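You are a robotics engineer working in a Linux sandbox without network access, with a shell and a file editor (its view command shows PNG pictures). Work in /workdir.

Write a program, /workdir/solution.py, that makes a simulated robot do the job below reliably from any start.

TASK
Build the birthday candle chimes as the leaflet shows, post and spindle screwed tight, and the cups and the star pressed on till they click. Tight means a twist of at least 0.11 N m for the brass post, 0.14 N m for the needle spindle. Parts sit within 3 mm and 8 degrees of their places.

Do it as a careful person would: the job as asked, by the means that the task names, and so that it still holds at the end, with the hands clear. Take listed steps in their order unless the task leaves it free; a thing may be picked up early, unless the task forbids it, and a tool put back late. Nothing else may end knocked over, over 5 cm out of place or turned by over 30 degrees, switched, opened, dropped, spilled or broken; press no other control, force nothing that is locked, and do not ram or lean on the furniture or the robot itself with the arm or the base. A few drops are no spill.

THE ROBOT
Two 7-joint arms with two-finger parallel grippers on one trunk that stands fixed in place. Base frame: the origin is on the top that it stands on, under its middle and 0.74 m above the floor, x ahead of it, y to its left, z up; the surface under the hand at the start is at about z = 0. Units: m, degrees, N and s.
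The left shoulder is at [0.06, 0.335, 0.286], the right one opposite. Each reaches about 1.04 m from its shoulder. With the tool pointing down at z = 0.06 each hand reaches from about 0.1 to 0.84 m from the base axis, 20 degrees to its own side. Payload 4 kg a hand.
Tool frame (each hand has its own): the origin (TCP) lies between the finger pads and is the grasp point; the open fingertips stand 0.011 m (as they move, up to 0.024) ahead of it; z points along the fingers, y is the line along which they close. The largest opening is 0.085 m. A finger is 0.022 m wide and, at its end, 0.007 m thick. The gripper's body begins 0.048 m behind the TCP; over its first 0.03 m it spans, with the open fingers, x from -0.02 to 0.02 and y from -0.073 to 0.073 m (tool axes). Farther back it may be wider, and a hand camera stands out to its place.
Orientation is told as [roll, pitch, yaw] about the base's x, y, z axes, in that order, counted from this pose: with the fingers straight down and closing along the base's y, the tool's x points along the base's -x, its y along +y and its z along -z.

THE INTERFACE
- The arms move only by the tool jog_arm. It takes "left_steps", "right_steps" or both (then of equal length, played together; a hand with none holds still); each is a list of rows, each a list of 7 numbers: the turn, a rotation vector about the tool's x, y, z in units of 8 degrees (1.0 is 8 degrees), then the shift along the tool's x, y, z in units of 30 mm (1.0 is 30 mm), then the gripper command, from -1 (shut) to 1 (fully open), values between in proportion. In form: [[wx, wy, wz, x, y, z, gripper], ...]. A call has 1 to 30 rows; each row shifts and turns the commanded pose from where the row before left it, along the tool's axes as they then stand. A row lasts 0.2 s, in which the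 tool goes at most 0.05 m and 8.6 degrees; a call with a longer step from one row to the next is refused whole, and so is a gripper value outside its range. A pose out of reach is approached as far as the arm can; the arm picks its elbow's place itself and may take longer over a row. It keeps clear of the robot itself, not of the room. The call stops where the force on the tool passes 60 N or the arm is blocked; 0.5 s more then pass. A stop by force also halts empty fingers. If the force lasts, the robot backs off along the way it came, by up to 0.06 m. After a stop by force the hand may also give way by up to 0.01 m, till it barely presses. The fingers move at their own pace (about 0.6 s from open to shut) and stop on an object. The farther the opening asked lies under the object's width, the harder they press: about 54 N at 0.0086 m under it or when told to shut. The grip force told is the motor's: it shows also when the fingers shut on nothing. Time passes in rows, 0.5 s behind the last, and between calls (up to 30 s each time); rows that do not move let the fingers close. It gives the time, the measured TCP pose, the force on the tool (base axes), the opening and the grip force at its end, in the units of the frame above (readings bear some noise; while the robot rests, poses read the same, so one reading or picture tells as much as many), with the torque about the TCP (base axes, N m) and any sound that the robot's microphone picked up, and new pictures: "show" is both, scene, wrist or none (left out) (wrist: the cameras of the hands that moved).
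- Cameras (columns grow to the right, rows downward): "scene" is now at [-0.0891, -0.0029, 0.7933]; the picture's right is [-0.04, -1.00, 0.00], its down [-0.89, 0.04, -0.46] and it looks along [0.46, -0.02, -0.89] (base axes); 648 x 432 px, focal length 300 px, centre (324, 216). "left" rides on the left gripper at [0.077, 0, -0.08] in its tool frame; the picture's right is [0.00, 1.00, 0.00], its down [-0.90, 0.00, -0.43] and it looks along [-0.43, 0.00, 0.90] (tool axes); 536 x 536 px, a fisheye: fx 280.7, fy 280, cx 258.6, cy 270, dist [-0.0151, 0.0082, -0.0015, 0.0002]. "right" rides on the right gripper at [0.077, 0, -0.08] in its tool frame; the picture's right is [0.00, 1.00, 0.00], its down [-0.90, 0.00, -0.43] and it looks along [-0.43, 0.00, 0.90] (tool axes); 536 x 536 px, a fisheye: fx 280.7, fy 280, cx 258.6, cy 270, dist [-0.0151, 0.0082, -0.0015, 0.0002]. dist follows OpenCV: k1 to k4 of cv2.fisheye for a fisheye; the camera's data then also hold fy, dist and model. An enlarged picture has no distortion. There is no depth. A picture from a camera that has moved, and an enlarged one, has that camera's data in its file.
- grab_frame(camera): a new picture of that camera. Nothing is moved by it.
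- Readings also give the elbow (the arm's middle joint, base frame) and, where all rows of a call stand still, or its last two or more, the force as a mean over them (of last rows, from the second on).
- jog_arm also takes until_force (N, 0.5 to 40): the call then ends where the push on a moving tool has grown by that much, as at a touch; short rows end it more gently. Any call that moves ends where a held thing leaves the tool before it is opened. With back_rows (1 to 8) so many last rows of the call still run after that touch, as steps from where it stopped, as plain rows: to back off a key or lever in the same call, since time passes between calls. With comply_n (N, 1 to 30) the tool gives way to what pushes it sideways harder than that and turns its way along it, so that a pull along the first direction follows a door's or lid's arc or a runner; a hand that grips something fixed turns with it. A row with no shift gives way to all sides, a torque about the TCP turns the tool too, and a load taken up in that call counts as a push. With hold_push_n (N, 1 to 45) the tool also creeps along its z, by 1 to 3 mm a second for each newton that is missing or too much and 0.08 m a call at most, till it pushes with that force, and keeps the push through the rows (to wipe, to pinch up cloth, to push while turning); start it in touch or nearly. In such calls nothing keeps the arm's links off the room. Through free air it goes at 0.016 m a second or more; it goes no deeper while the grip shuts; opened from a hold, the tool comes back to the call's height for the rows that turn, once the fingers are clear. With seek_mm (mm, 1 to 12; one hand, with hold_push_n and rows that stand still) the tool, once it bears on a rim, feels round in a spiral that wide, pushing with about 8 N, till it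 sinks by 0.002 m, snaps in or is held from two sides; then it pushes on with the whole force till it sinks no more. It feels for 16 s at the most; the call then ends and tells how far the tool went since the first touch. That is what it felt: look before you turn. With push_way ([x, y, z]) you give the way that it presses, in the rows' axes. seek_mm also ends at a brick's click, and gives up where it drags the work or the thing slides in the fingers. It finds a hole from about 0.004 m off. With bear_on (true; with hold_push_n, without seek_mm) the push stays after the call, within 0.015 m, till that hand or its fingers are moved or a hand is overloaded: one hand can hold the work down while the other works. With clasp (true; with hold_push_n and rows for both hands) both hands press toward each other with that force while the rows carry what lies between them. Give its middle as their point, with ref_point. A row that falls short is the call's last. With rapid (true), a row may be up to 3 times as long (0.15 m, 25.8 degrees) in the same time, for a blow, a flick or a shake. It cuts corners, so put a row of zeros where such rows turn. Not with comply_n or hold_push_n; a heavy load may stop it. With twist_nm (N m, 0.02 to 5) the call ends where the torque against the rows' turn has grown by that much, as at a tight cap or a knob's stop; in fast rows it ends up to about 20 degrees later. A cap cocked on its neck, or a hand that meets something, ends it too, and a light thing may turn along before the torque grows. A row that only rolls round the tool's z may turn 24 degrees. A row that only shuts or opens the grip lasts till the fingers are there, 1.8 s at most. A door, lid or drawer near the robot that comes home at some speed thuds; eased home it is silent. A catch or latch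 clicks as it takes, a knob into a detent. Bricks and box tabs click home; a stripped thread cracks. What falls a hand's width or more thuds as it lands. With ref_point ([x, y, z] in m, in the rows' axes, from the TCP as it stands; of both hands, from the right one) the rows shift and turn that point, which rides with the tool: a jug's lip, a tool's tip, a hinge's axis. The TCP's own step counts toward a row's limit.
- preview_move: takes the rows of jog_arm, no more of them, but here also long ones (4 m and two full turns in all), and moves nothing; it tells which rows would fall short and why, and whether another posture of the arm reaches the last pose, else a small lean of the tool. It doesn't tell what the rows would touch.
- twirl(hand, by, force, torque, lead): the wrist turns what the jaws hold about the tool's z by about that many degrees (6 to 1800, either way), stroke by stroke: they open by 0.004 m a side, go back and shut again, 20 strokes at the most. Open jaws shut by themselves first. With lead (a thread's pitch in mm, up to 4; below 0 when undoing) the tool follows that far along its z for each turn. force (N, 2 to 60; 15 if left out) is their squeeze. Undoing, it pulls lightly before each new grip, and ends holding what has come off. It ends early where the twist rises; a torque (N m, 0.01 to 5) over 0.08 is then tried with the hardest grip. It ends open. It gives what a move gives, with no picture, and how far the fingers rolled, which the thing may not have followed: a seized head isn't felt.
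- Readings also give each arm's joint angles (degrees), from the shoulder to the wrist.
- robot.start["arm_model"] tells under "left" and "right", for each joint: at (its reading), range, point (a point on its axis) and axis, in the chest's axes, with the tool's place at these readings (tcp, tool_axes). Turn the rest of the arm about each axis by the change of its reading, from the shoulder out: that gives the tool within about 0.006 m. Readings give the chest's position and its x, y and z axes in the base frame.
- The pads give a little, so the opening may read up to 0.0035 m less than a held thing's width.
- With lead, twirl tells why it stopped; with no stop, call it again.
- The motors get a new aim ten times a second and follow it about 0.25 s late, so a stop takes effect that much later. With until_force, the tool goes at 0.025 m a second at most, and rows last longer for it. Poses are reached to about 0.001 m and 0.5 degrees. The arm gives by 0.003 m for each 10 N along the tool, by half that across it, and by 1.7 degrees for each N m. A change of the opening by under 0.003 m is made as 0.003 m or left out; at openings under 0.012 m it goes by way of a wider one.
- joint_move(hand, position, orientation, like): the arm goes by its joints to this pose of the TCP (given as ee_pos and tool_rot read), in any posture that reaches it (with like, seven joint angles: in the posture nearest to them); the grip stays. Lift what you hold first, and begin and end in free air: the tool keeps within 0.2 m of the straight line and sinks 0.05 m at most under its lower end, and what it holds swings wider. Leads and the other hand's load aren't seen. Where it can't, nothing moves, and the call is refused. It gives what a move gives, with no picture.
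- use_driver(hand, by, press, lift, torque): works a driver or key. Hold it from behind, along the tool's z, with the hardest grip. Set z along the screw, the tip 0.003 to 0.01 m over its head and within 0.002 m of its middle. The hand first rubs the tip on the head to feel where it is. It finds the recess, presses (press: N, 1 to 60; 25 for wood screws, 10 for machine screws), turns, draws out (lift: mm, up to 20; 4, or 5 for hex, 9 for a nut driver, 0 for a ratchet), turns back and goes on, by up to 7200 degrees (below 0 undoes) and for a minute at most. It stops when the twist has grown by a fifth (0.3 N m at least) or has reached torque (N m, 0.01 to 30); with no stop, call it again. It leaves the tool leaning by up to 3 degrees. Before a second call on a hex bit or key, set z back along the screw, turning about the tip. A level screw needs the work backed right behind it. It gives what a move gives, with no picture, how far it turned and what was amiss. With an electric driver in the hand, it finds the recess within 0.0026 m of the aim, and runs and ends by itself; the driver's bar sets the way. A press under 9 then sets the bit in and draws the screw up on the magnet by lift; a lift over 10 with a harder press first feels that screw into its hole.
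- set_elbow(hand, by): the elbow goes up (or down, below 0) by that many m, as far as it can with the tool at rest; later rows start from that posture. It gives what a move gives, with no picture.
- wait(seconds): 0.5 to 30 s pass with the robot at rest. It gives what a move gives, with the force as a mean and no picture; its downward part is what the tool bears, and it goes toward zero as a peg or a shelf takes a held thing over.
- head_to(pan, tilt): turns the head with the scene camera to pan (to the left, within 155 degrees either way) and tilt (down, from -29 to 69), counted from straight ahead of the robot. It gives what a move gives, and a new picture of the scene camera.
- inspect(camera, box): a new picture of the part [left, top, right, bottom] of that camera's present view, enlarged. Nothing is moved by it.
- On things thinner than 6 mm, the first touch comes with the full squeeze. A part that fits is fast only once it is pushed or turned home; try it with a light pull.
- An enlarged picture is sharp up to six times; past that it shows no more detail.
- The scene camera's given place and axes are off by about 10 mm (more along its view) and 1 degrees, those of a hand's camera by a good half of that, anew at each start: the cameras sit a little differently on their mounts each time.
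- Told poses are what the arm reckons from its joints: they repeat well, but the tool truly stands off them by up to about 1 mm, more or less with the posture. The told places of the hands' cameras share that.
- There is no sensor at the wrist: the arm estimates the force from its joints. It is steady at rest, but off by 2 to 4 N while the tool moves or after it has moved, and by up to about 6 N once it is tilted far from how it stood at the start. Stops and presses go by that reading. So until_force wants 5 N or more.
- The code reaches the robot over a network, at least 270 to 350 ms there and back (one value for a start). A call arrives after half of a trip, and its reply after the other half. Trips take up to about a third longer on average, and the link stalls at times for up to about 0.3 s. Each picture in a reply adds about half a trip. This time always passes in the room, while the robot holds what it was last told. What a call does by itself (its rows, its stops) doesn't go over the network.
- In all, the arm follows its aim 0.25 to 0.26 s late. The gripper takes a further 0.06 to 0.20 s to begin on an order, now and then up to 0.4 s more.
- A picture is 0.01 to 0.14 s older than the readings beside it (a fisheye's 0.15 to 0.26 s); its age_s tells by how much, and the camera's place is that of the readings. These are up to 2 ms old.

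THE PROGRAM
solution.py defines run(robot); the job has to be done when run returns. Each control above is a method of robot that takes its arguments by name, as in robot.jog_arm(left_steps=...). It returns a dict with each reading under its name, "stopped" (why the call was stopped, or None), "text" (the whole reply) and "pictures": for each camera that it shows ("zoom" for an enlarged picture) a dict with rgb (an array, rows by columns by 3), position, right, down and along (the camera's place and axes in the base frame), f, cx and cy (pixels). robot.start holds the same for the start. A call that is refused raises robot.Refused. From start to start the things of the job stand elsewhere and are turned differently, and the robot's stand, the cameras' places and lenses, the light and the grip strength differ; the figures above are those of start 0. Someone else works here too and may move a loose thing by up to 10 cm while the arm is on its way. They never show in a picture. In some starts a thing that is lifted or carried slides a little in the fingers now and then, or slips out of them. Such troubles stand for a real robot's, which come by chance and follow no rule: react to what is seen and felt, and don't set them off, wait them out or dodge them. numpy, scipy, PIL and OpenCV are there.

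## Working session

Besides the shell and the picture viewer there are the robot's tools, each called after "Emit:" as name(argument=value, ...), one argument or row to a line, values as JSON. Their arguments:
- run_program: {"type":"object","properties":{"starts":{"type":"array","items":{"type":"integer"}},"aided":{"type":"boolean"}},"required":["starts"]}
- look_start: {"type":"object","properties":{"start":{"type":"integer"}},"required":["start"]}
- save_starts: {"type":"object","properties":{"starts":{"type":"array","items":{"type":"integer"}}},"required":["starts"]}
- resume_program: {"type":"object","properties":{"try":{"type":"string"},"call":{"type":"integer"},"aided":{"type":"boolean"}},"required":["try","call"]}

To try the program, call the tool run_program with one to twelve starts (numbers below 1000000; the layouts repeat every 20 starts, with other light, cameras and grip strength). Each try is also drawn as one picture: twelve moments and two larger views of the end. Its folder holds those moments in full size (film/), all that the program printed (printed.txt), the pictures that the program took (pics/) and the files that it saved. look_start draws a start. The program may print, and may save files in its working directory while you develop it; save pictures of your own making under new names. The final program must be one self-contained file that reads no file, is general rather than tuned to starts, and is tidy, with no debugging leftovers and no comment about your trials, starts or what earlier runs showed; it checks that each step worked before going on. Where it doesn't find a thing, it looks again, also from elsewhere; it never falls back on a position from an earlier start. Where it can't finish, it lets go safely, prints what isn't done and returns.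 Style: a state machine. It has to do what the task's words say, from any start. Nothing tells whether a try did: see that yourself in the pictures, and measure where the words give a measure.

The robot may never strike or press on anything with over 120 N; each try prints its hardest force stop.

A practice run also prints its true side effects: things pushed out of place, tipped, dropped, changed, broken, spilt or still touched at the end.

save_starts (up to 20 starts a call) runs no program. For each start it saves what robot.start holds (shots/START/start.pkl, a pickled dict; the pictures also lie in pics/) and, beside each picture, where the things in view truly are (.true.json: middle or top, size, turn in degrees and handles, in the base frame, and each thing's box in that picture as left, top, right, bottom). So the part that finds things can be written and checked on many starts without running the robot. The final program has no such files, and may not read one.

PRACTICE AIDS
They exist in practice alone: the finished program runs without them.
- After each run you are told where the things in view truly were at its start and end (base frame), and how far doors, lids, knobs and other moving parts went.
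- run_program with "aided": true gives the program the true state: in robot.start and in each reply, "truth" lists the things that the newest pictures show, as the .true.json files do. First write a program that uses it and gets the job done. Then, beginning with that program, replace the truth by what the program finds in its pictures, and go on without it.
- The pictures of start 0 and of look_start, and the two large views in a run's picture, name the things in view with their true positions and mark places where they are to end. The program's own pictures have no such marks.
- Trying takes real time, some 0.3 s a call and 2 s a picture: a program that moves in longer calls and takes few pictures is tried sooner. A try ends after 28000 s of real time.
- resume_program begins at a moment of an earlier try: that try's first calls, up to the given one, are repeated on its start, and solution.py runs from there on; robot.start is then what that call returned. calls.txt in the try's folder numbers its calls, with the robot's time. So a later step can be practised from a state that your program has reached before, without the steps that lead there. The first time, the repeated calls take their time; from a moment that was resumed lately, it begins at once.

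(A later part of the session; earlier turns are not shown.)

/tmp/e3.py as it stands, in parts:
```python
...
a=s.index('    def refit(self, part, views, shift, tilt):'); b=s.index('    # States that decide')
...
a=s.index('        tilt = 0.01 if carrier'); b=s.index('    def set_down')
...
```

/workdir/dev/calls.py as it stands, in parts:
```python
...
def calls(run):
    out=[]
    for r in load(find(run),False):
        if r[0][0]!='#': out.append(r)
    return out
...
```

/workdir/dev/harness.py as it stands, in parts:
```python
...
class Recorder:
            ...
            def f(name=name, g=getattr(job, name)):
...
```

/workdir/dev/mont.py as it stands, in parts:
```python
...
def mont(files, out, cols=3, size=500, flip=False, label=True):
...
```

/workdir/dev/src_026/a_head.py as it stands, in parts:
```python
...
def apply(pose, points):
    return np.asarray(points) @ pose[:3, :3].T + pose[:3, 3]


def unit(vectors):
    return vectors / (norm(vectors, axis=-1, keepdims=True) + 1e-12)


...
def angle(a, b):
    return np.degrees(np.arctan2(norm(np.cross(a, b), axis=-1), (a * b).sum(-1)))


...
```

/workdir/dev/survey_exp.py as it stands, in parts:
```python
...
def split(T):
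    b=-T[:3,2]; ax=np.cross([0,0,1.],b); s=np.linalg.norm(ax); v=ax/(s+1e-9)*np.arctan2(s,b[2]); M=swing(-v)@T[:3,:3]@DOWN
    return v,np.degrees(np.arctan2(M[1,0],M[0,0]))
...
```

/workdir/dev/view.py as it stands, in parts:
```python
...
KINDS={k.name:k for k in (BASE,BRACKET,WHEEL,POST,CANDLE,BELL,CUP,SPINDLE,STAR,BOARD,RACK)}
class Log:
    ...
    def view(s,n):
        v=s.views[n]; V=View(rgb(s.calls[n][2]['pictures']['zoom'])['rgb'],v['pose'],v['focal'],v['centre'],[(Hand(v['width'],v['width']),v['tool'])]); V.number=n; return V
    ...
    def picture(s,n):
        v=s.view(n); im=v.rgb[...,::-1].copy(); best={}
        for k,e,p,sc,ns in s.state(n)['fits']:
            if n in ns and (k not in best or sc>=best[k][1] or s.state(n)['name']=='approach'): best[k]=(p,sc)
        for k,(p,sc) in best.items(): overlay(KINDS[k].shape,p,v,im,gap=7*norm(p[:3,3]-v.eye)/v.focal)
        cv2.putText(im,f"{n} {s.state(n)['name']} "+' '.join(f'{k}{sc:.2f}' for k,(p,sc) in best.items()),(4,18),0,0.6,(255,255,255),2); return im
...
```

```bash
cd /workdir && cat dev/src/e_fit.py dev/src/f_search.py dev/src/d_vision.py
```

```text
Fit = namedtuple("Fit", "pose information score")
FINE = 0.8 * MM


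def known_to(shift, turn, axes=HERE, lever=(0, 0, 0)):
    """The information matrix of a pose known to so many mm and degrees, at a lever from its origin."""
    change = np.eye(6)
    change[:3, 3:] = np.cross(np.eye(3), lever).T
    change = np.kron(np.eye(2), axes[:3, :3].T) @ change
    return change.T / np.r_[np.ones(3) * shift * MM, np.ones(3) * np.radians(turn)] ** 2 @ change


def loosened(information, shift, turn):
    return inv(inv(information) + inv(known_to(shift, turn)))


def find_edges(shape, pose, view, others, reach):
    """Looks for the picture's edges across those of the shape.

    Gives the edge points, how each moves in the picture, how far off the clearest edges lie there
    and how clear they are. Lengths in the picture are counted in units of the reach.
    """
    pixel = norm(apply(pose, shape.middle) - view.eye) / view.focal
    reach = max(reach / pixel, 3)
    points, ways = shape.edges(apply(inv(pose), view.eye), max(shape.radius / 20, 3 * pixel))
    points, ways = apply(pose, points), ways @ pose[:3, :3].T
    seen = view.sees(points, others) & (norm(np.cross(ways, unit(points - view.eye)), axis=1) > 0.25)
    points, ways = points[seen], ways[seen]
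    if not len(points):
        return points, ways, np.zeros((0, 4)), np.zeros((0, 4))
    pixels, local = view.project(points), apply(view.back, points)
    normals = unit(view.project(points + 0.1 * MM * ways) - pixels)[:, ::-1] * [1, -1]
    steps = np.linspace(-1, 1, int(np.clip(3 * reach, 13, 61)))
    probes = (pixels[:, None] + reach * steps[:, None] * normals[:, None]).astype(np.float32)
    tensor = cv2.remap(view.gradient(1.2 if reach < 25 else 2.4), probes, None, cv2.INTER_LINEAR)
    strength = edge_strength(tensor, normals[:, :1], normals[:, 1:])
    left, middle, right = strength[:, :-2], strength[:, 1:-1], strength[:, 2:]
    crests = middle * ((middle >= left) & (middle > right))
    best = np.arange(len(points))[:, None], np.argsort(-crests)[:, :4]
    share = (left - right)[best] / np.minimum((left - 2 * middle + right)[best], -1e-6) / 2
    offsets = steps[1 + best[1]] + np.clip(share, -0.5, 0.5) * (steps[1] - steps[0])
    slopes = np.c_[normals, -(normals * local[:, :2]).sum(1) / local[:, 2]] * view.focal / local[:, 2:] / reach
    return points, slopes @ view.pose[:3, :3].T, offsets, crests[best] ** 2 / (crests[best] ** 2 + 0.5)


def fit(shape, expected, prior, views, others=(), reach=4 * MM):
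    """The pose near the expected one at which the shape's edges lie on those of the pictures.

    Each round follows many starts at once, since like edges lie side by side. The shape's size is
    free by a little, so that it is not trusted too far as a sign of distance. The score is the
    share of the edges that were found.
    """
    pose, chance, votes = expected, np.random.default_rng(0), 60
    weights = np.diag([0] * 6 + [0.005 ** -2])
    weights[:6, :6] = prior
    for width in [reach, *np.geomspace(reach, FINE, 1 + math.ceil(math.log2(reach / FINE)))]:
        edges = [find_edges(shape, pose, view, others, width) for view in views]
        points, slopes, offsets, clear = map(np.concatenate, zip(*edges))
        if len(points) < 12:
            return Fit(expected, prior, 0)
        growth = (slopes * (points - apply(pose, shape.middle))).sum(1)
        jacobian = np.c_[slopes, np.cross(points - pose[:3, 3], slopes), growth]
        drift = np.r_[between(expected, pose), 0]
        scatter = np.linalg.cholesky(inv(weights + 25 * jacobian.T @ jacobian / len(points)))
        steps = chance.normal(size=(40, 7)) @ scatter.T * np.linspace(0, 1.5, 40)[:, None]
        for tolerance in np.geomspace(0.35, max(0.08, 0.3 * FINE / width), 7):
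            misfit = offsets - (steps @ jacobian.T)[..., None]
            match = clear * np.exp(-0.5 * (misfit / tolerance) ** 2)
            weighted = jacobian.T * match.max(2)[:, None] * votes / len(points) / tolerance ** 2
            normal = weighted @ jacobian + weights
            targets = offsets[np.arange(len(points)), match.argmax(2)]
            steps = np.linalg.solve(normal, weighted @ targets[..., None] - (weights @ drift)[:, None])[..., 0]
        scores = match.max(2).mean(1)
        best = np.argmax(votes * scores - ((steps + drift) @ weights * (steps + drift)).sum(1) / 2)
        pose = nudge(pose, steps[best, :6])
    return Fit(pose, inv(inv(normal[best])[:6, :6]), scores[best])


def camera_error(views, fits):
    """How a hand camera sits off its told pose, and the pose of the flat-lying thing it saw."""
    scales = [np.linalg.cholesky(loosened(found.information, 0.4, 0.06)).T for found in fits]

    def poses(guess):
        return nudge(HERE, guess[:6]), frame([*guess[6:8], 0], rot("z", guess[8]))

    def misfit(guess):
        error, pose = poses(guess)
        seen = [view.pose @ inv(error) @ view.back @ pose for view in views]
        return np.r_[guess[:3] / 0.01, guess[3:6] / 0.02,
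                     np.ravel([scale @ between(f.pose, s) for scale, f, s in zip(scales, fits, seen)])]

    first = fits[0].pose
    guess = np.r_[np.zeros(6), first[:2, 3], heading(first[:, 0])]
    return poses(least_squares(misfit, guess, x_scale=[MM] * 8 + [0.1], loss="soft_l1").x)


def calibration(views, base):
    """A camera's error and the base's pose from views of the base, and how well each view then shows it there."""
    error = HERE

    def fits(prior, reach):
        return [fit(BASE.shape, base, prior, [view], reach=reach * MM) for view in views]

    for prior, reach in (known_to(10, 1), 16), (known_to(5, 1), 3):
        more, base = camera_error(views, fits(prior, reach))
        views = [View(view.rgb, view.pose @ more, view.focal, view.centre, view.hiders) for view in views]
        error = error @ more
    return error, base, [found.score for found in fits(known_to(0.3, 0.2), 1)]


def tints_of(rgb):
    """For each of the parts' colours, how well each pixel has it, from 0 to 1."""
    red, green, blue = np.log(cv2.GaussianBlur(rgb, (0, 0), 0.8).astype(np.float32) + 2).transpose(2, 0, 1)
    green, blue, lit = green - red, blue - green, red > 3
    yellow = green - blue / 2.2
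    wood = np.median(yellow[lit & (blue < -0.4)]) if (lit & (blue < -0.4)).any() else 0
    margins = [(yellow - wood - 0.08) / 0.08, np.minimum(-0.66 - green, green - blue + 0.1) / 0.12,
               np.minimum(-0.72 - green, blue - green) / 0.12, np.minimum((blue + 0.45) / 0.3, (0.08 - blue) / 0.1),
               (blue - 0.02) / 0.08]
    return np.clip(0.5 + np.array(margins), 0, 1) * lit


def edge_maps(view):
    """For each of eight directions, how clear an edge lies at or beside each pixel, from 0 to 1."""
    maps = []
    for nx, ny in ring(1, np.arange(8) * 22.5).astype(np.float32):
        strength = edge_strength(view.gradient(1.0), nx, ny)
        step = np.array([round(ny), round(nx)])
        crest = (strength >= np.roll(strength, step, (0, 1))) & (strength >= np.roll(strength, -step, (0, 1)))
        clear = crest * strength ** 2 / (strength ** 2 + 1)
        maps.append(np.maximum(cv2.dilate(clear, np.ones((3, 3))), 0.5 * cv2.dilate(clear, np.ones((5, 5)))))
    return np.array(maps)


def resting(kind, turn, level):
    """The pose of a part so turned, with its middle over the origin and its lowest point at the level."""
    middle = turn @ kind.shape.middle
    return frame([-middle[0], -middle[1], level - (kind.shape.points @ turn[2]).min()], turn)


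@functools.cache
def template(shape, way):
    """Sixty of the edge points that are seen from afar along this way, and their directions."""
    way = unit(np.array(way))
    points, ways = shape.edges(shape.middle + 0.35 * way, shape.radius / 20)
    length = np.cumsum(norm(np.cross(ways, way), axis=1))
    chosen = np.searchsorted(length, (np.arange(60) + 0.5) / 60 * length[-1])
    return points[chosen], ways[chosen]


def match(kind, pose, view, maps, tile):
    """Slides a resting part over a straight-down view's edge maps. Yields the scores and poses at the peaks."""
    margin = (maps.shape[1] - view.size[1]) // 2
    windows = np.lib.stride_tricks.sliding_window_view(maps, (tile, tile), (1, 2))
    height = np.median(apply(pose, kind.shape.points)[:, 2])

    def placed(pixel):
        return frame(view.on_level(np.array([pixel]), height)[0] * [1, 1, 0]) @ pose

    for corner in itertools.product(*(range(0, size, tile) for size in view.size)):
        centred = placed(np.add(corner, tile // 2))
        way = unit((view.eye - apply(centred, kind.shape.middle)) @ pose[:3, :3])
        points, ways = template(kind.shape, tuple(np.round(7 * way)))
        pixels, ahead = view.project(apply(centred, [points, points + MM * ways]))
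        directions = np.round(heading((ahead - pixels).T) / 22.5 + 4).astype(int) % 8
        columns, rows = np.clip(pixels + 0.5 + margin - tile // 2, 0, np.array(windows.shape[2:0:-1]) - 1).astype(int).T
        scores = windows[directions, rows, columns].sum(0, dtype=np.uint16)
        least = 0.35 * 255 * len(points)
        if scores.max() > least:
            peaks = (scores > least) & (scores == cv2.dilate(scores, np.ones((9, 9))))
            for row, column in np.argwhere(peaks):
                yield scores[row, column] / 255 / len(points), placed(np.add(corner, (column, row)))


class Sight:
    """The pictures taken from one place, of the table about a spot."""

    def __init__(self, views, spot, span):
        self.views = views
        self.overhead = functools.cache(lambda pixel: from_above(views, spot[:2] - span, spot[:2] + span, pixel))
        self.edges = functools.cache(lambda pixel: edge_maps(self.overhead(pixel)))
        self.tints = functools.cache(lambda pixel: tints_of(self.overhead(pixel).rgb))

    def cards(self, pixel):
        """The outlines, in pixels, of the leaflets that stand behind the work."""
        view = self.overhead(pixel)
        white = np.uint8(self.tints(pixel)[WHITE] > 0.95)
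        white[max(0, int(view.project([0.42, 0, 0])[1])):] = 0
        for step, size in (cv2.MORPH_CLOSE, 0.006), (cv2.MORPH_OPEN, 0.018):
            white = cv2.morphologyEx(white, step, np.ones([int(size / pixel) | 1] * 2))
        outlines = cv2.findContours(white, cv2.RETR_EXTERNAL, cv2.CHAIN_APPROX_SIMPLE)[0]
        return [cv2.convexHull(outline)[:, 0] for outline in outlines if cv2.contourArea(outline) * pixel ** 2 > 0.001]

    def card_points(self):
        """Points on the leaflets, which lean back from their lower edges."""
        feet = [self.overhead(0.00125).on_level(outline, 0) for outline in self.cards(0.00125)]
        feet = np.vstack([np.zeros((0, 3)), *(along_lines(foot, np.roll(foot, 1, 0), 0.015)[0] for foot in feet)])
        return (feet + np.arange(0, 0.26, 0.015)[:, None, None] * [0.6, 0, 1]).reshape(-1, 3)

    def candidates(self, kind, rests, known):
        """Scores and rough poses of what looks like the kind and is none of the known things."""
        pixel = 0.00125 if kind.shape.radius < 0.06 else 0.0025
        view = self.overhead(pixel)
        tint = cv2.dilate(self.tints(pixel)[list(kind.tints)].max(0), np.ones((5, 5)))
        taken = np.zeros(tint.shape, np.uint8)
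        cv2.fillPoly(taken, self.cards(pixel), 1)
        for thing in known:
            points = thing.points
            points = points[view.frames(points) & (points[:, 2] > (0.024 if thing.kind in SLABS else -1))]
            taken[tuple(view.project(points).round().astype(int).T[::-1])] = 1
        taken = cv2.dilate(taken, np.ones((5, 5)))
        weighted = np.uint8(self.edges(pixel) * (55 + 200 * tint) * (1 - 0.8 * taken))
        maps = np.pad(weighted, ((0, 0), (150, 150), (150, 150)))
        for rest in rests:
            period = 360 if any(rest) else kind.period
            sway = kind.shape.radius * (1 if kind.period else np.sin(np.radians(rest[1])))
            for yaw in np.linspace(0, period, int(np.radians(period) * sway / (3.5 * pixel)) + 1, endpoint=False):
                pose = resting(kind, rot("xyz", [*rest, yaw]), 0.006)
                heights = apply(pose, kind.shape.points)[:, 2]
                tile = int(np.clip(1.5 * (view.eye[2] - heights.mean()) / heights.std(), 20, 112))
                yield from match(kind, pose, view, maps, tile)


def discover(kind, count, rests, sights, known):
    """Up to so many things of the kind in the sights, apart from the known ones, each with its views."""
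    rough = [(score, pose, sight) for sight in sights for score, pose in sight.candidates(kind, rests, known)]
    rough.sort(key=lambda candidate: -candidate[0])
    spots, fits = [], []
    for score, pose, sight in rough:
        if score < 0.6 * rough[0][0]:
            break
        marks = apply(pose, [kind.shape.middle, kind.shape.middle + 0.02 * Z])
        tried = next((spot for spot in spots if norm(spot[0][1][0] - marks[0]) < 0.02), [])
        if not tried and len(spots) < count + 3:
            spots.append(tried)
        elif len(tried) in (0, 3) or any(s is sight and norm(marks - m, axis=1).max() < 0.007 for s, m in tried):
            continue
        tried.append((sight, marks))
        views = [view for view in sight.views if view.frames(marks).any()] or sight.views
        found = fit(kind.shape, pose, known_to([5, 5, 10], [12, 12, 8], lever=marks[0] - pose[:3, 3]), views)
        fits.append((score + found.score, Thing(kind, found.pose), views))
    things = []
    for score, thing, views in sorted(fits, key=lambda found: -found[0]):
        if score > 1.1 and all(norm(thing.middle[:2] - other.middle[:2]) > 0.02 for other, _ in things):
            things.append((thing, views))
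    return things[:count]


def nearest_rest(kind, pose):
    """The pose tipped about the part's middle into the nearest way in which it can lie flat."""
    spins = rot("z", np.arange(0, 360, kind.period or 2)[:, None])
    ups = (rot("xy", kind.rests)[:, 2] @ spins).reshape(-1, 3) @ pose[:3, :3].T
    middle = frame(kind.shape.middle)
    return tipped(pose @ middle, ups[ups[:, 2].argmax()], Z) @ inv(middle)


def grounded(kind, pose, eye, level):
    """The pose moved along the line of sight till the part touches the level, and the lever to where it does."""
    for _ in range(3):
        points = apply(pose, kind.shape.points)
        heights = points[:, 2] - level(points)
        lever = points[heights.argmin()] - pose[:3, 3]
        way = apply(pose, kind.shape.middle) - eye
        pose = frame(-way / way[2] * heights.min()) @ pose
    return pose, lever


def locate(kind, guess, views, others):
    """Fits a loose part. One picture tells its distance badly, so the ways in which it may rest are tried."""
    def refined(start, level, shift, turn):
        pose, lever = grounded(kind, start, views[-1].eye, level)
        return fit(kind.shape, pose, known_to(shift, turn, lever=lever), views, others, 2 * MM)

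    top = functools.partial(ground, others)
    free = fit(kind.shape, guess, known_to([4, 4, 6], 8, lever=guess[:3, :3] @ kind.shape.middle), views, others)
    sunk = grounded(kind, free.pose, views[-1].eye, top)[0][2, 3] > free.pose[2, 3] + 3 * MM
    options = [(0, refined(free.pose, top, [2, 2, 0.5], 3)), (-0.3 if sunk else -0.16, free)]
    flat = nearest_rest(kind, free.pose)
    if apart(flat, free.pose)[1] < 35:
        options.append((0.06, refined(flat, top, [2, 2, 0.1], [0.3, 0.3, 4])))
        if kind.holder and angle(flat[:3, 2], Z) < 1:
            options.append((0.1, refined(flat, lambda _: kind.holder * MM, [2, 2, 0.1], [0.5, 0.5, 4])))
    odds, found = max(options, key=lambda option: option[0] + option[1].score)
    return found._replace(score=found.score + min(odds, 0))


def holders(kind, parts, sights, others):
    """The board under the bracket or the rack under the candles, which lie one way round or the other."""
    if kind is BRACKET and parts:
        holder, spot, way = BOARD, parts[0].pose[:3, 3], parts[0].pose[:3, 0]
    elif kind is CANDLE and len(parts) > 1:
        a, b = max(itertools.combinations([part.middle for part in parts], 2), key=lambda pair: norm(pair[0] - pair[1]))
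        holder, spot, way = RACK, (a + b) / 2, b - a
    else:
        return []
    views = [view for sight in sights for view in sight.views]
    guesses = [frame(spot * [1, 1, 0], rot("z", heading(way) + turn)) for turn in (0, 180)]
    prior = known_to([4, 4, 0.1], [0.05, 0.05, 2])
    fits = [fit(holder.shape, guess, prior, views, others, 8 * MM) for guess in guesses]
    return [Thing(holder, max(fits, key=lambda found: found.score).pose)]


# Seeing

def hidden(points, eye, bodies):
    """Which of the points the bodies, each a shape and its pose, hide from the eye."""
    behind = np.zeros(len(points), bool)
    for shape, pose in bodies:
        back = inv(pose)
        behind[~behind] = shape.hides(apply(back, points[~behind]), apply(back, eye))
    return behind


class View:
    """A pinhole picture and the pose of its camera: x right, y down, z along the view."""

    def __init__(self, rgb, pose, focal, centre, hiders=()):
        self.rgb, self.focal, self.centre, self.hiders = rgb, focal, np.array(centre), hiders
        self.pose, self.back, self.eye = pose, inv(pose), pose[:3, 3]
        self.size = np.array(rgb.shape[1::-1])
        self.gradients = {}

    def project(self, points):
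        local = apply(self.back, points)
        return local[..., :2] / np.maximum(local[..., 2:], MM) * self.focal + self.centre

    def on_level(self, pixels, height):
        """The points at that height which the pixels show."""
        rays = np.c_[(pixels - self.centre) / self.focal, np.ones(len(pixels))] @ self.pose[:3, :3].T
        return self.eye + rays * (height - self.eye[2]) / rays[:, 2:]

    def frames(self, points):
        pixels = self.project(points)
        return ((pixels > 3) & (pixels < self.size - 4)).all(-1)

    def sees(self, points, things):
        seen, bodies = self.frames(points), [(thing.kind.shape, thing.pose) for thing in things]
        seen[seen] = ~hidden(points[seen], self.eye, [*self.hiders, *bodies])
        return seen

    def gradient(self, blur):
        if blur not in self.gradients:
            lab = cv2.GaussianBlur(cv2.cvtColor(self.rgb.astype(np.float32) / 255, cv2.COLOR_RGB2Lab), (0, 0), blur)
            across, down = (cv2.Scharr(lab, -1, k, 1 - k, scale=blur / 32) for k in (1, 0))
            pairs = (across, across), (across, down), (down, down)
            self.gradients[blur] = np.dstack([np.einsum("ijk,ijk->ij", a, b) for a, b in pairs])
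        return self.gradients[blur]


def edge_strength(tensor, nx, ny):
    """How much more the colour changes along the normal than across it."""
    xx, xy, yy = tensor[..., 0], tensor[..., 1], tensor[..., 2]
    along = np.maximum(xx * (nx * nx) + xy * (2 * nx * ny) + yy * (ny * ny), 0)
    return np.maximum(np.sqrt(along) - np.sqrt(np.maximum(xx + yy - along, 0)), 0)


def from_above(views, low, high, pixel):
    """Pictures from one eye, joined into the straight-down view of the table between two corners."""
    eye = views[0].eye
    size = np.ceil((np.array(high) - low)[::-1] / pixel).astype(int)
    pose = frame(eye, np.c_[-Y, -X, -Z])
    joined = View(np.zeros((*size[::-1], 3), np.uint8), pose, eye[2] / pixel, (high - eye[:2])[::-1] / pixel)
    corners = np.array([(0, 0), (1, 0), (1, 1), (0, 1)], np.float32) * size.astype(np.float32)
    for view in sorted(views, key=lambda v: v.focal):
        warp = cv2.getPerspectiveTransform(view.project(joined.on_level(corners, 0)).astype(np.float32), corners)
        shrink = view.focal / joined.focal
        source = cv2.GaussianBlur(view.rgb, (0, 0), 0.35 * shrink) if shrink > 1.3 else view.rgb
        covered = cv2.warpPerspective(np.full(view.size[::-1], 255, np.uint8), warp, size) == 255
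        joined.rgb[covered] = cv2.warpPerspective(source, warp, size)[covered]
    return joined
```

```bash
cd /workdir && grep -H " drag " runs/0*/trace.txt | cut -c1-170 | head -30; grep -n -A16 "def way_out\|def touches" dev/src_025/h_plan.py | cut -c1-160; grep -n "SHUT\|DRAG" dev/src_025/*.py | cut -c1-200; for r in 52 55 56 59; do echo == $r; grep -n "DROP" runs/026_start$r/trace.txt; grep -A14 "DROP" runs/026_start$r/trace.txt | tail -16 | cut -c1-170; done
```

```text
runs/025_start43/trace.txt:  903 #470 l drag     candle   cpu 1.5  -> REVIEW
runs/025_start43/trace.txt:  950 #488 l drag     candle   cpu 1.8  -> REVIEW
runs/025_start43/trace.txt: 1002 #505 l drag     candle   cpu 1.4  -> REVIEW
runs/025_start43/trace.txt: 1050 #522 l drag     candle   cpu 1.3  -> REVIEW
runs/025_start43/trace.txt: 1100 #539 l drag     candle   cpu 1.6  -> REVIEW
runs/025_start43/trace.txt: 1147 #556 l drag     candle   cpu 1.2  -> REVIEW
runs/025_start43/trace.txt: 1193 #573 l drag     candle   cpu 1.3  -> REVIEW
runs/025_start43/trace.txt: 1240 #591 l drag     candle   cpu 1.1  -> REVIEW
runs/025_start43/trace.txt: 1285 #609 l drag     candle   cpu 0.8  -> REVIEW
runs/025_start43/trace.txt: 1325 #627 l drag     candle   cpu 1.2  -> REVIEW
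runs/025_start45/trace.txt: 1378 #715 r drag     wheel    cpu 1.1  -> REVIEW
runs/025_start45/trace.txt: 1437 #734 l drag     wheel    cpu 1.3  -> REVIEW
runs/025_start45/trace.txt: 1487 #751 l drag     wheel    cpu 1.2  -> REVIEW
runs/025_start45/trace.txt: 1534 #768 l drag     wheel    cpu 1.2  -> REVIEW
runs/025_start45/trace.txt: 1581 #785 l drag     wheel    cpu 1.0  -> REVIEW
runs/025_start45/trace.txt: 1628 #802 l drag     wheel    cpu 1.1  -> REVIEW
runs/025_start45/trace.txt: 1676 #819 l drag     wheel    cpu 1.2  -> REVIEW
runs/025_start45/trace.txt: 1722 #836 l drag     wheel    cpu 1.1  -> REVIEW
runs/025_start45/trace.txt: 1770 #853 l drag     wheel    cpu 1.4  -> REVIEW
runs/025_start45/trace.txt: 1819 #870 l drag     wheel    cpu 1.4  -> REVIEW
runs/025_start51/trace.txt: 1121 #569 l drag     spindle  cpu 1.1  -> TROUBLE the left arm finds no way there
191:def way_out(part, around):
192-    """The short level shift that takes a part best clear of its neighbours."""
193-    heights = part.points[:, 2]
194-    beside = around.points[(around.points[:, 2] > heights.min() + 3 * MM) & (around.points[:, 2] < heights.max())]
195-
196-    def room(shift):
197-        return sum(norm((beside - part.middle - share * shift)[:, :2], axis=1).min(initial=0.05) for share in (0.3, 0.6, 1))
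198-
199-    shifts = (rot("z", turn) @ X * 0.05 for turn in range(0, 360, 5))
200-    return max(shifts, key=lambda shift: room(shift) - abs(part.middle + shift - 0.3)[0] / 10)
201-
202-
203:def touches(part, shift):
204-    """Poses of the tool with the lowest edge of the shut fingertips just over a part, on its side toward the shift."""
205-    points = part.points
206-    top = points[(points[:, 2] - norm((part.middle + shift / 7 - points)[:, :2], axis=1)).argmax()]
207-    turns = itertools.product(TURNS[::6], (0, 20, 35, 42, 50), TURNS + heading(shift))
208-    tools = np.array([turned("zyz", turn) @ DOWN for turn in turns])
209-    for tool in tools:
210-        corners = SHUT.hand.corners_at(tool)
211-        tool[:3, 3] = top + 4 * MM * Z - corners[corners[:, 2] < corners[:, 2].min() + MM].mean(0)
212-    return tools
213-
214-
215-def retakes(arms, lying, seat, around):
216-    """For a part that lies in the open: an arm, a pose of its tool on the part that suits the seat, and the cost."""
217-    grip, (tools, costs) = lying.kind.grip, grasps(lying.kind, SLANTS)
218-    picks = levelled(lying) @ tools
219-    lowest = grip.hand.corners_at(picks)[..., 2].min(-1)
dev/src_025/h_plan.py:9:SHUT = Grip(0, room=0)
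dev/src_025/h_plan.py:210:        corners = SHUT.hand.corners_at(tool)
dev/src_025/i_job.py:5:State = Enum("State", "CALIBRATE SURVEY CHOOSE FIND PLAN APPROACH PICK CARRY INSERT SET_DOWN DRAG CHECK "
dev/src_025/i_job.py:323:        return State.DRAG
dev/src_025/i_job.py:421:            return tools, sum(around.costs(arm, SHUT, frame(share * shift) @ tools) for share in (0, 0.5, 1))
== 52
40:DROP cup at [343. 177. 147.] call 245
129:DROP bell at [334. -88. 226.] call 666
--
DROP bell at [334. -88. 226.] call 666
 1256 #664 r carry    bell     cpu 0.1  -> TROUBLE the bell has left the fingers
 1262 #668 r recover  bell     cpu 0.0  -> REVIEW
 1266 #670 r review   bell     cpu 4.9 bas0.28 bas0.65 bas0.30 bas0.30 bas0.31 bas0.30 bas0.26 -> CHOOSE
 1270 #673 r choose   bell     cpu 0.0  -> FIND
 1270 #673 r find     bell     cpu 1.7 bel0.09 bel0.07 bel0.06 bel0.17 bel0.08 bel0.08 -> TROUBLE no bell lies where one was expected
 1276 #678 r recover  bell     cpu 0.1  -> REVIEW
 1282 #680 r review   bell     cpu 6.5 bas0.29 bas0.64 bas0.31 bas0.29 bas0.30 bas0.30 bas0.26 -> CHOOSE
 1285 #683 r choose   bell     cpu 0.0  -> SURVEY
 1285 #683 l survey   bell     cpu 4.4 bel0.28 bel0.30 bel0.33 bel0.24 bel0.25 bel0.35 bel0.41 -> CHOOSE
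 1317 #709 l choose   bell     cpu 0.0  -> SURVEY
 1317 #709 r survey   bell     cpu 2.9 bel0.33 bel0.29 bel0.22 bel0.33 -> CHOOSE
 1352 #737 r choose   bell     cpu 0.0  -> SURVEY
 1352 #737 l survey   bell     cpu 3.6 bel0.25 bel0.33 bel0.25 bel0.26 bel0.24 bel0.24 -> CHOOSE
 1379 #763 l choose   bell     cpu 0.0  -> SURVEY
== 55
84:DROP candle at [332. 197. 169.] call 403
165:DROP star at [302.  45. 280.] call 735
--
DROP star at [302.  45. 280.] call 735
 1449 #733 l carry    star     cpu 0.2  -> TROUBLE the star has left the fingers
 1457 #737 l recover  star     cpu 0.1  -> REVIEW
 1460 #739 l review   star     cpu 4.7 bas0.21 bas0.58 bas0.21 bas0.20 bas0.49 bas0.20 bas0.20 -> CHOOSE
 1466 #742 l choose   star     cpu 0.0  -> FIND
 1466 #742 l find     star     cpu 2.8 sta0.14 sta0.13 -> TROUBLE no star lies where one was expected
 1473 #746 l recover  star     cpu 0.1  -> REVIEW
 1480 #748 l review   star     cpu 5.9 bas0.19 bas0.54 bas0.18 bas0.19 bas0.44 bas0.18 bas0.19 -> CHOOSE
 1482 #751 l choose   star     cpu 0.0  -> SURVEY
 1482 #751 r survey   star     cpu13.4 sta0.42 sta0.36 sta0.34 sta0.21 sta0.55 sta0.49 sta0.45 -> CHOOSE
 1514 #777 r choose   star     cpu 0.0  -> FIND
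 1514 #777 r find     star     cpu 4.3 sta0.37 sta0.24 sta0.41 sta0.41 sta0.61 sta0.50 sta0.23 -> PLAN
 1532 #782 r plan     star     cpu 1.7 cost 2.3* -> APPROACH
 1532 #783 r approach star     cpu 0.9 sta0.31 sta0.30 sta0.12 sta0.19 -> TROUBLE the star is no longer there
 1543 #787 r recover  star     cpu 0.0  -> REVIEW
== 56
68:DROP candle at [345. 164. 182.] call 341
93:DROP candle at [249. 100. 170.] call 415
--
DROP candle at [249. 100. 170.] call 415
  782 #413 l carry    candle   cpu 0.2  -> TROUBLE the candle has left the fingers
  788 #417 l recover  candle   cpu 0.1  -> REVIEW
  792 #419 l review   candle   cpu 4.5 bas0.40 bas0.68 bas0.41 bas0.40 bas0.38 bas0.40 bas0.41 -> CHOOSE
  795 #422 l choose   candle   cpu 0.0  -> FIND
  795 #422 l find     candle   cpu 1.6 can0.17 can0.23 can0.82 can0.76 can0.81 can0.81 can0.80 -> PLAN
  801 #428 l plan     candle   cpu 4.4  -> TROUBLE there is no way to grasp the candle
  801 #428 l recover  candle   cpu 0.0  -> REVIEW
  812 #430 l review   candle   cpu 4.2 bas0.42 bas0.70 bas0.41 bas0.41 bas0.38 bas0.40 bas0.44 -> CHOOSE
  824 #435 l choose   candle   cpu 0.0  -> FIND
  824 #435 l find     candle   cpu 1.8 can0.22 can0.78 can0.78 can0.68 can0.81 can0.81 can0.80 -> PLAN
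  831 #441 l plan     candle   cpu 4.3  -> TROUBLE there is no way to grasp the candle
  831 #441 l recover  candle   cpu 0.1  -> REVIEW
  842 #443 l review   candle   cpu 4.3 bas0.43 bas0.70 bas0.40 bas0.41 bas0.38 bas0.40 bas0.43 -> CHOOSE
  855 #448 l choose   candle   cpu 0.0  -> SURVEY
== 59
84:DROP candle at [352.  39. 170.] call 413
136:DROP bell at [ 266. -158.  208.] call 646
--
DROP bell at [ 266. -158.  208.] call 646
 1303 #644 l carry    bell     cpu 0.1  -> TROUBLE the bell has left the fingers
 1309 #648 l recover  bell     cpu 0.0  -> REVIEW
 1313 #650 l review   bell     cpu 6.3 bas0.25 bas0.61 bas0.26 bas0.26 bas0.28 bas0.28 bas0.26 -> CHOOSE
 1317 #653 r choose   bell     cpu 0.2  -> FIND
 1329 #655 r find     bell     cpu 2.4 bel0.41 bel0.76 bel0.67 bel0.64 bel0.73 bel0.73 bel0.42 -> PLAN
 1336 #661 r plan     bell     cpu 5.3  -> TROUBLE there is no way to grasp the bell
 1336 #661 r recover  bell     cpu 0.1  -> REVIEW
 1348 #663 r review   bell     cpu 5.4 bas0.28 bas0.66 bas0.30 bas0.29 bas0.28 bas0.25 bas0.26 -> CHOOSE
 1362 #668 r choose   bell     cpu 0.0  -> FIND
 1362 #668 r find     bell     cpu 2.3 bel0.33 bel0.72 bel0.81 bel0.74 bel0.74 bel0.74 bel0.40 -> PLAN
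 1370 #674 r plan     bell     cpu 4.1  -> TROUBLE there is no way to grasp the bell
 1370 #674 r recover  bell     cpu 0.1  -> REVIEW
 1382 #676 r review   bell     cpu 5.2 bas0.28 bas0.67 bas0.29 bas0.30 bas0.29 bas0.28 bas0.27 -> CHOOSE
 1395 #681 r choose   bell     cpu 0.0  -> SURVEY
```

```bash
cd /workdir && export OMP_NUM_THREADS=1; python3 - <<'EOF'
exec(open('/workdir/dev/view.py').read().split("if __name__")[0])
ims=[]
for run,ns in ('026_start55',(780,782,787)),('026_start56',(425,428)),('026_start59',(658,661)):
    L=Log(run)
    for n in ns:
        n=min(L.views,key=lambda v:abs(v-n)); ims.append(L.picture(n))
L=Log('026_start63'); ims.append(L.picture(min(L.views,key=lambda v:abs(v-794))))
mont(ims,'/tmp/a.png',4,450)
EOF
```

```text
(no output)
```

View /tmp/a.png

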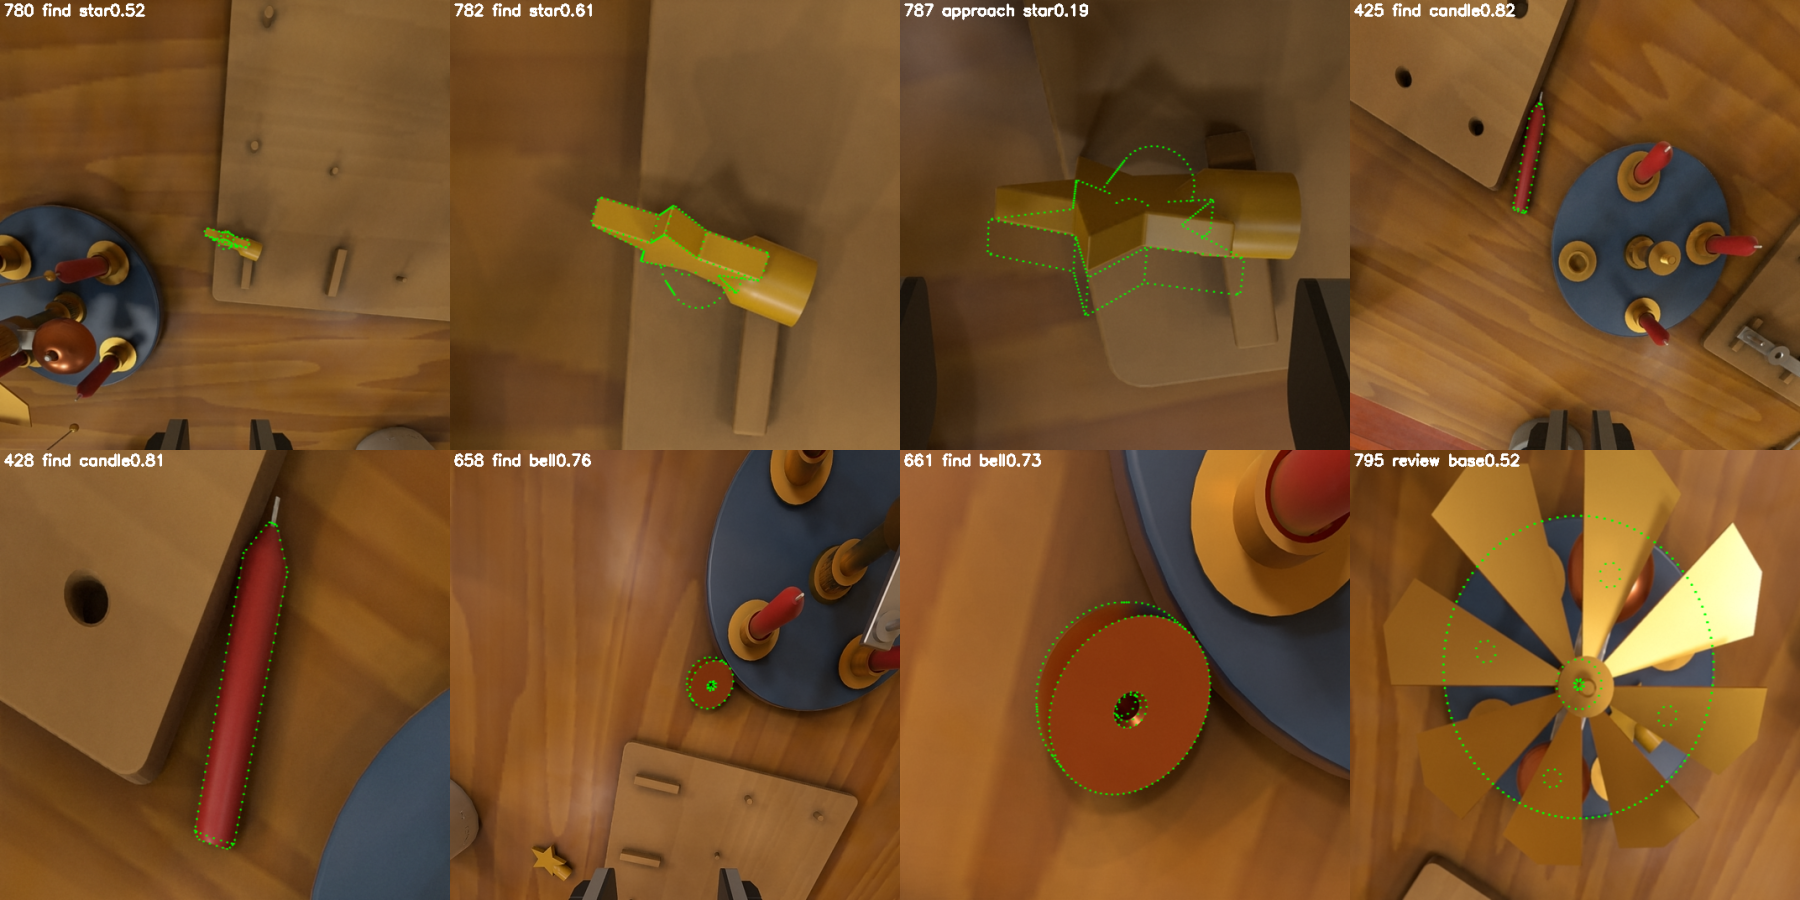

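```bash
cd /workdir && export OMP_NUM_THREADS=1; cat > dev/bias.py <<'EOF'
exec(open('/workdir/dev/view.py').read().split("if __name__")[0])
from collections import defaultdict
R=defaultdict(list)
for d in sorted(sum((glob.glob(f'/workdir/runs/{a}_*') for a in sys.argv[1:]),[])):
    run=os.path.basename(d); L=Log(run)
    for k,s in enumerate(L.states):
        if s['name'] not in('insert','carry','check'): continue
        fs=s['fits'][2:5] if s['name']=='insert' else s['fits'][:3]
        if not fs: continue
        name,e,p,sc,ns=max(fs,key=lambda f:f[3])
        if sc<0.4: continue
        tr=L.calls[ns[0]][2].get('truth') or []
        kind=KINDS[name]; m=apply(p,kind.shape.middle)
        c=[np.array(t['centre']) for t in tr if name in t['name'].split()[-1]]
        if not c: continue
        c=min(c,key=lambda c:norm((c-m)[:2])); eye=L.views[ns[0]]['pose'][:3,3]; tool=L.views[ns[0]]['tool']
        if norm((c-m)[:2])>0.006: continue
        way=m-eye; el=angle(way,-Z); f=unit(way*[1,1,0])
        R[s['name'],name,int(el//25)*25].append(((m-c)@f*1e3,(m-c)@np.cross(Z,f)*1e3,norm(way)*1e3,angle(tool[:3,2],-Z)))
for key in sorted(R):
    A=np.array(R[key]); print(key,len(A),'fwd %.2f sd %.2f side %.2f sd %.2f dist %.0f lean %.0f'%(A[:,0].mean(),A[:,0].std(),A[:,1].mean(),A[:,1].std(),A[:,2].mean(),A[:,3].mean()))
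EOF
python3 dev/bias.py 022 025 026
```

```text
('carry', 'base', 0) 365 fwd 0.04 sd 0.78 side 0.00 sd 0.67 dist 289 lean 9
('carry', 'base', 25) 135 fwd -0.21 sd 0.95 side 0.03 sd 0.75 dist 261 lean 25
('carry', 'base', 50) 3 fwd 0.03 sd 1.39 side 1.19 sd 0.50 dist 234 lean 52
('check', 'bell', 0) 18 fwd 0.01 sd 0.72 side -0.20 sd 0.47 dist 155 lean 16
('check', 'bell', 25) 37 fwd -0.35 sd 0.43 side -0.08 sd 0.55 dist 155 lean 3
('check', 'bell', 50) 8 fwd -0.89 sd 0.55 side -0.04 sd 0.48 dist 151 lean 30
('check', 'bracket', 0) 7 fwd -0.27 sd 0.32 side -0.35 sd 0.50 dist 146 lean 15
('check', 'bracket', 25) 26 fwd -0.43 sd 0.41 side -0.05 sd 0.59 dist 148 lean 1
('check', 'candle', 0) 22 fwd -0.34 sd 0.47 side 0.03 sd 0.36 dist 177 lean 3
('check', 'candle', 25) 111 fwd -0.20 sd 0.57 side -0.03 sd 0.60 dist 170 lean 3
('check', 'candle', 75) 5 fwd -0.37 sd 0.40 side -0.18 sd 0.47 dist 168 lean 59
('check', 'cup', 0) 28 fwd 0.29 sd 0.57 side 0.25 sd 0.47 dist 163 lean 18
('check', 'cup', 25) 84 fwd -0.18 sd 0.55 side 0.02 sd 0.55 dist 161 lean 3
('check', 'cup', 50) 21 fwd -1.31 sd 0.43 side 0.01 sd 0.54 dist 157 lean 32
('check', 'cup', 75) 9 fwd -1.50 sd 0.35 side 0.31 sd 0.27 dist 156 lean 54
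('check', 'post', 0) 3 fwd -0.27 sd 0.49 side 0.11 sd 0.32 dist 178 lean 0
('check', 'post', 25) 32 fwd -0.22 sd 0.52 side 0.02 sd 0.42 dist 172 lean 2
('check', 'post', 75) 1 fwd -1.33 sd 0.00 side 0.22 sd 0.00 dist 162 lean 61
('check', 'spindle', 0) 2 fwd -1.59 sd 0.26 side -0.61 sd 0.79 dist 125 lean 44
('check', 'spindle', 25) 16 fwd -1.72 sd 0.54 side 0.06 sd 0.42 dist 126 lean 57
('check', 'spindle', 50) 1 fwd -2.01 sd 0.00 side -0.27 sd 0.00 dist 140 lean 30
('check', 'spindle', 75) 3 fwd -0.75 sd 1.30 side 0.38 sd 0.32 dist 165 lean 59
('check', 'spindle', 100) 11 fwd -0.59 sd 0.91 side 0.06 sd 0.49 dist 163 lean 61
('check', 'star', 0) 2 fwd -0.50 sd 0.04 side -1.28 sd 0.73 dist 146 lean 45
('check', 'star', 25) 16 fwd -0.19 sd 0.48 side 0.23 sd 0.62 dist 142 lean 54
('check', 'star', 75) 8 fwd -0.43 sd 0.90 side -0.16 sd 0.38 dist 164 lean 58
('check', 'wheel', 0) 10 fwd 0.10 sd 0.38 side 0.19 sd 0.33 dist 182 lean 2
('check', 'wheel', 25) 18 fwd -0.04 sd 0.44 side 0.08 sd 0.59 dist 178 lean 0
('check', 'wheel', 50) 1 fwd -0.98 sd 0.00 side -0.24 sd 0.00 dist 169 lean 30
('insert', 'base', 0) 105 fwd 0.06 sd 0.60 side 0.09 sd 0.63 dist 172 lean 5
('insert', 'base', 25) 39 fwd 0.45 sd 0.48 side 0.05 sd 0.62 dist 191 lean 4
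('insert', 'base', 50) 28 fwd -0.55 sd 0.77 side -0.02 sd 0.68 dist 170 lean 35
('insert', 'base', 75) 5 fwd -0.45 sd 0.97 side 0.58 sd 0.81 dist 168 lean 55
('insert', 'bell', 50) 1 fwd -1.71 sd 0.00 side 0.80 sd 0.00 dist 124 lean 28
('insert', 'bracket', 0) 26 fwd -0.06 sd 0.82 side -0.07 sd 0.61 dist 153 lean 8
('insert', 'bracket', 25) 28 fwd 0.13 sd 0.62 side -0.22 sd 0.57 dist 179 lean 4
('insert', 'bracket', 50) 9 fwd -0.41 sd 0.52 side 0.02 sd 0.47 dist 173 lean 28
('insert', 'cup', 0) 124 fwd 0.15 sd 0.56 side 0.03 sd 0.63 dist 206 lean 2
('insert', 'cup', 25) 10 fwd -0.14 sd 0.51 side -0.02 sd 0.39 dist 188 lean 14
('insert', 'cup', 50) 6 fwd -1.16 sd 0.54 side -0.05 sd 0.28 dist 155 lean 60
('insert', 'post', 0) 39 fwd -0.26 sd 0.61 side -0.17 sd 0.66 dist 193 lean 26
('insert', 'post', 25) 10 fwd -0.09 sd 0.52 side 0.18 sd 0.46 dist 186 lean 3
('insert', 'post', 50) 14 fwd -1.41 sd 0.54 side -0.04 sd 0.60 dist 141 lean 60
('insert', 'spindle', 0) 25 fwd 0.02 sd 0.60 side -0.10 sd 0.51 dist 196 lean 0
('insert', 'spindle', 25) 1 fwd -1.27 sd 0.00 side -0.27 sd 0.00 dist 172 lean 30
('insert', 'wheel', 0) 18 fwd -0.81 sd 0.52 side 0.16 sd 0.79 dist 194 lean 53
('insert', 'wheel', 50) 9 fwd -1.24 sd 0.47 side 0.08 sd 0.41 dist 144 lean 58
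```

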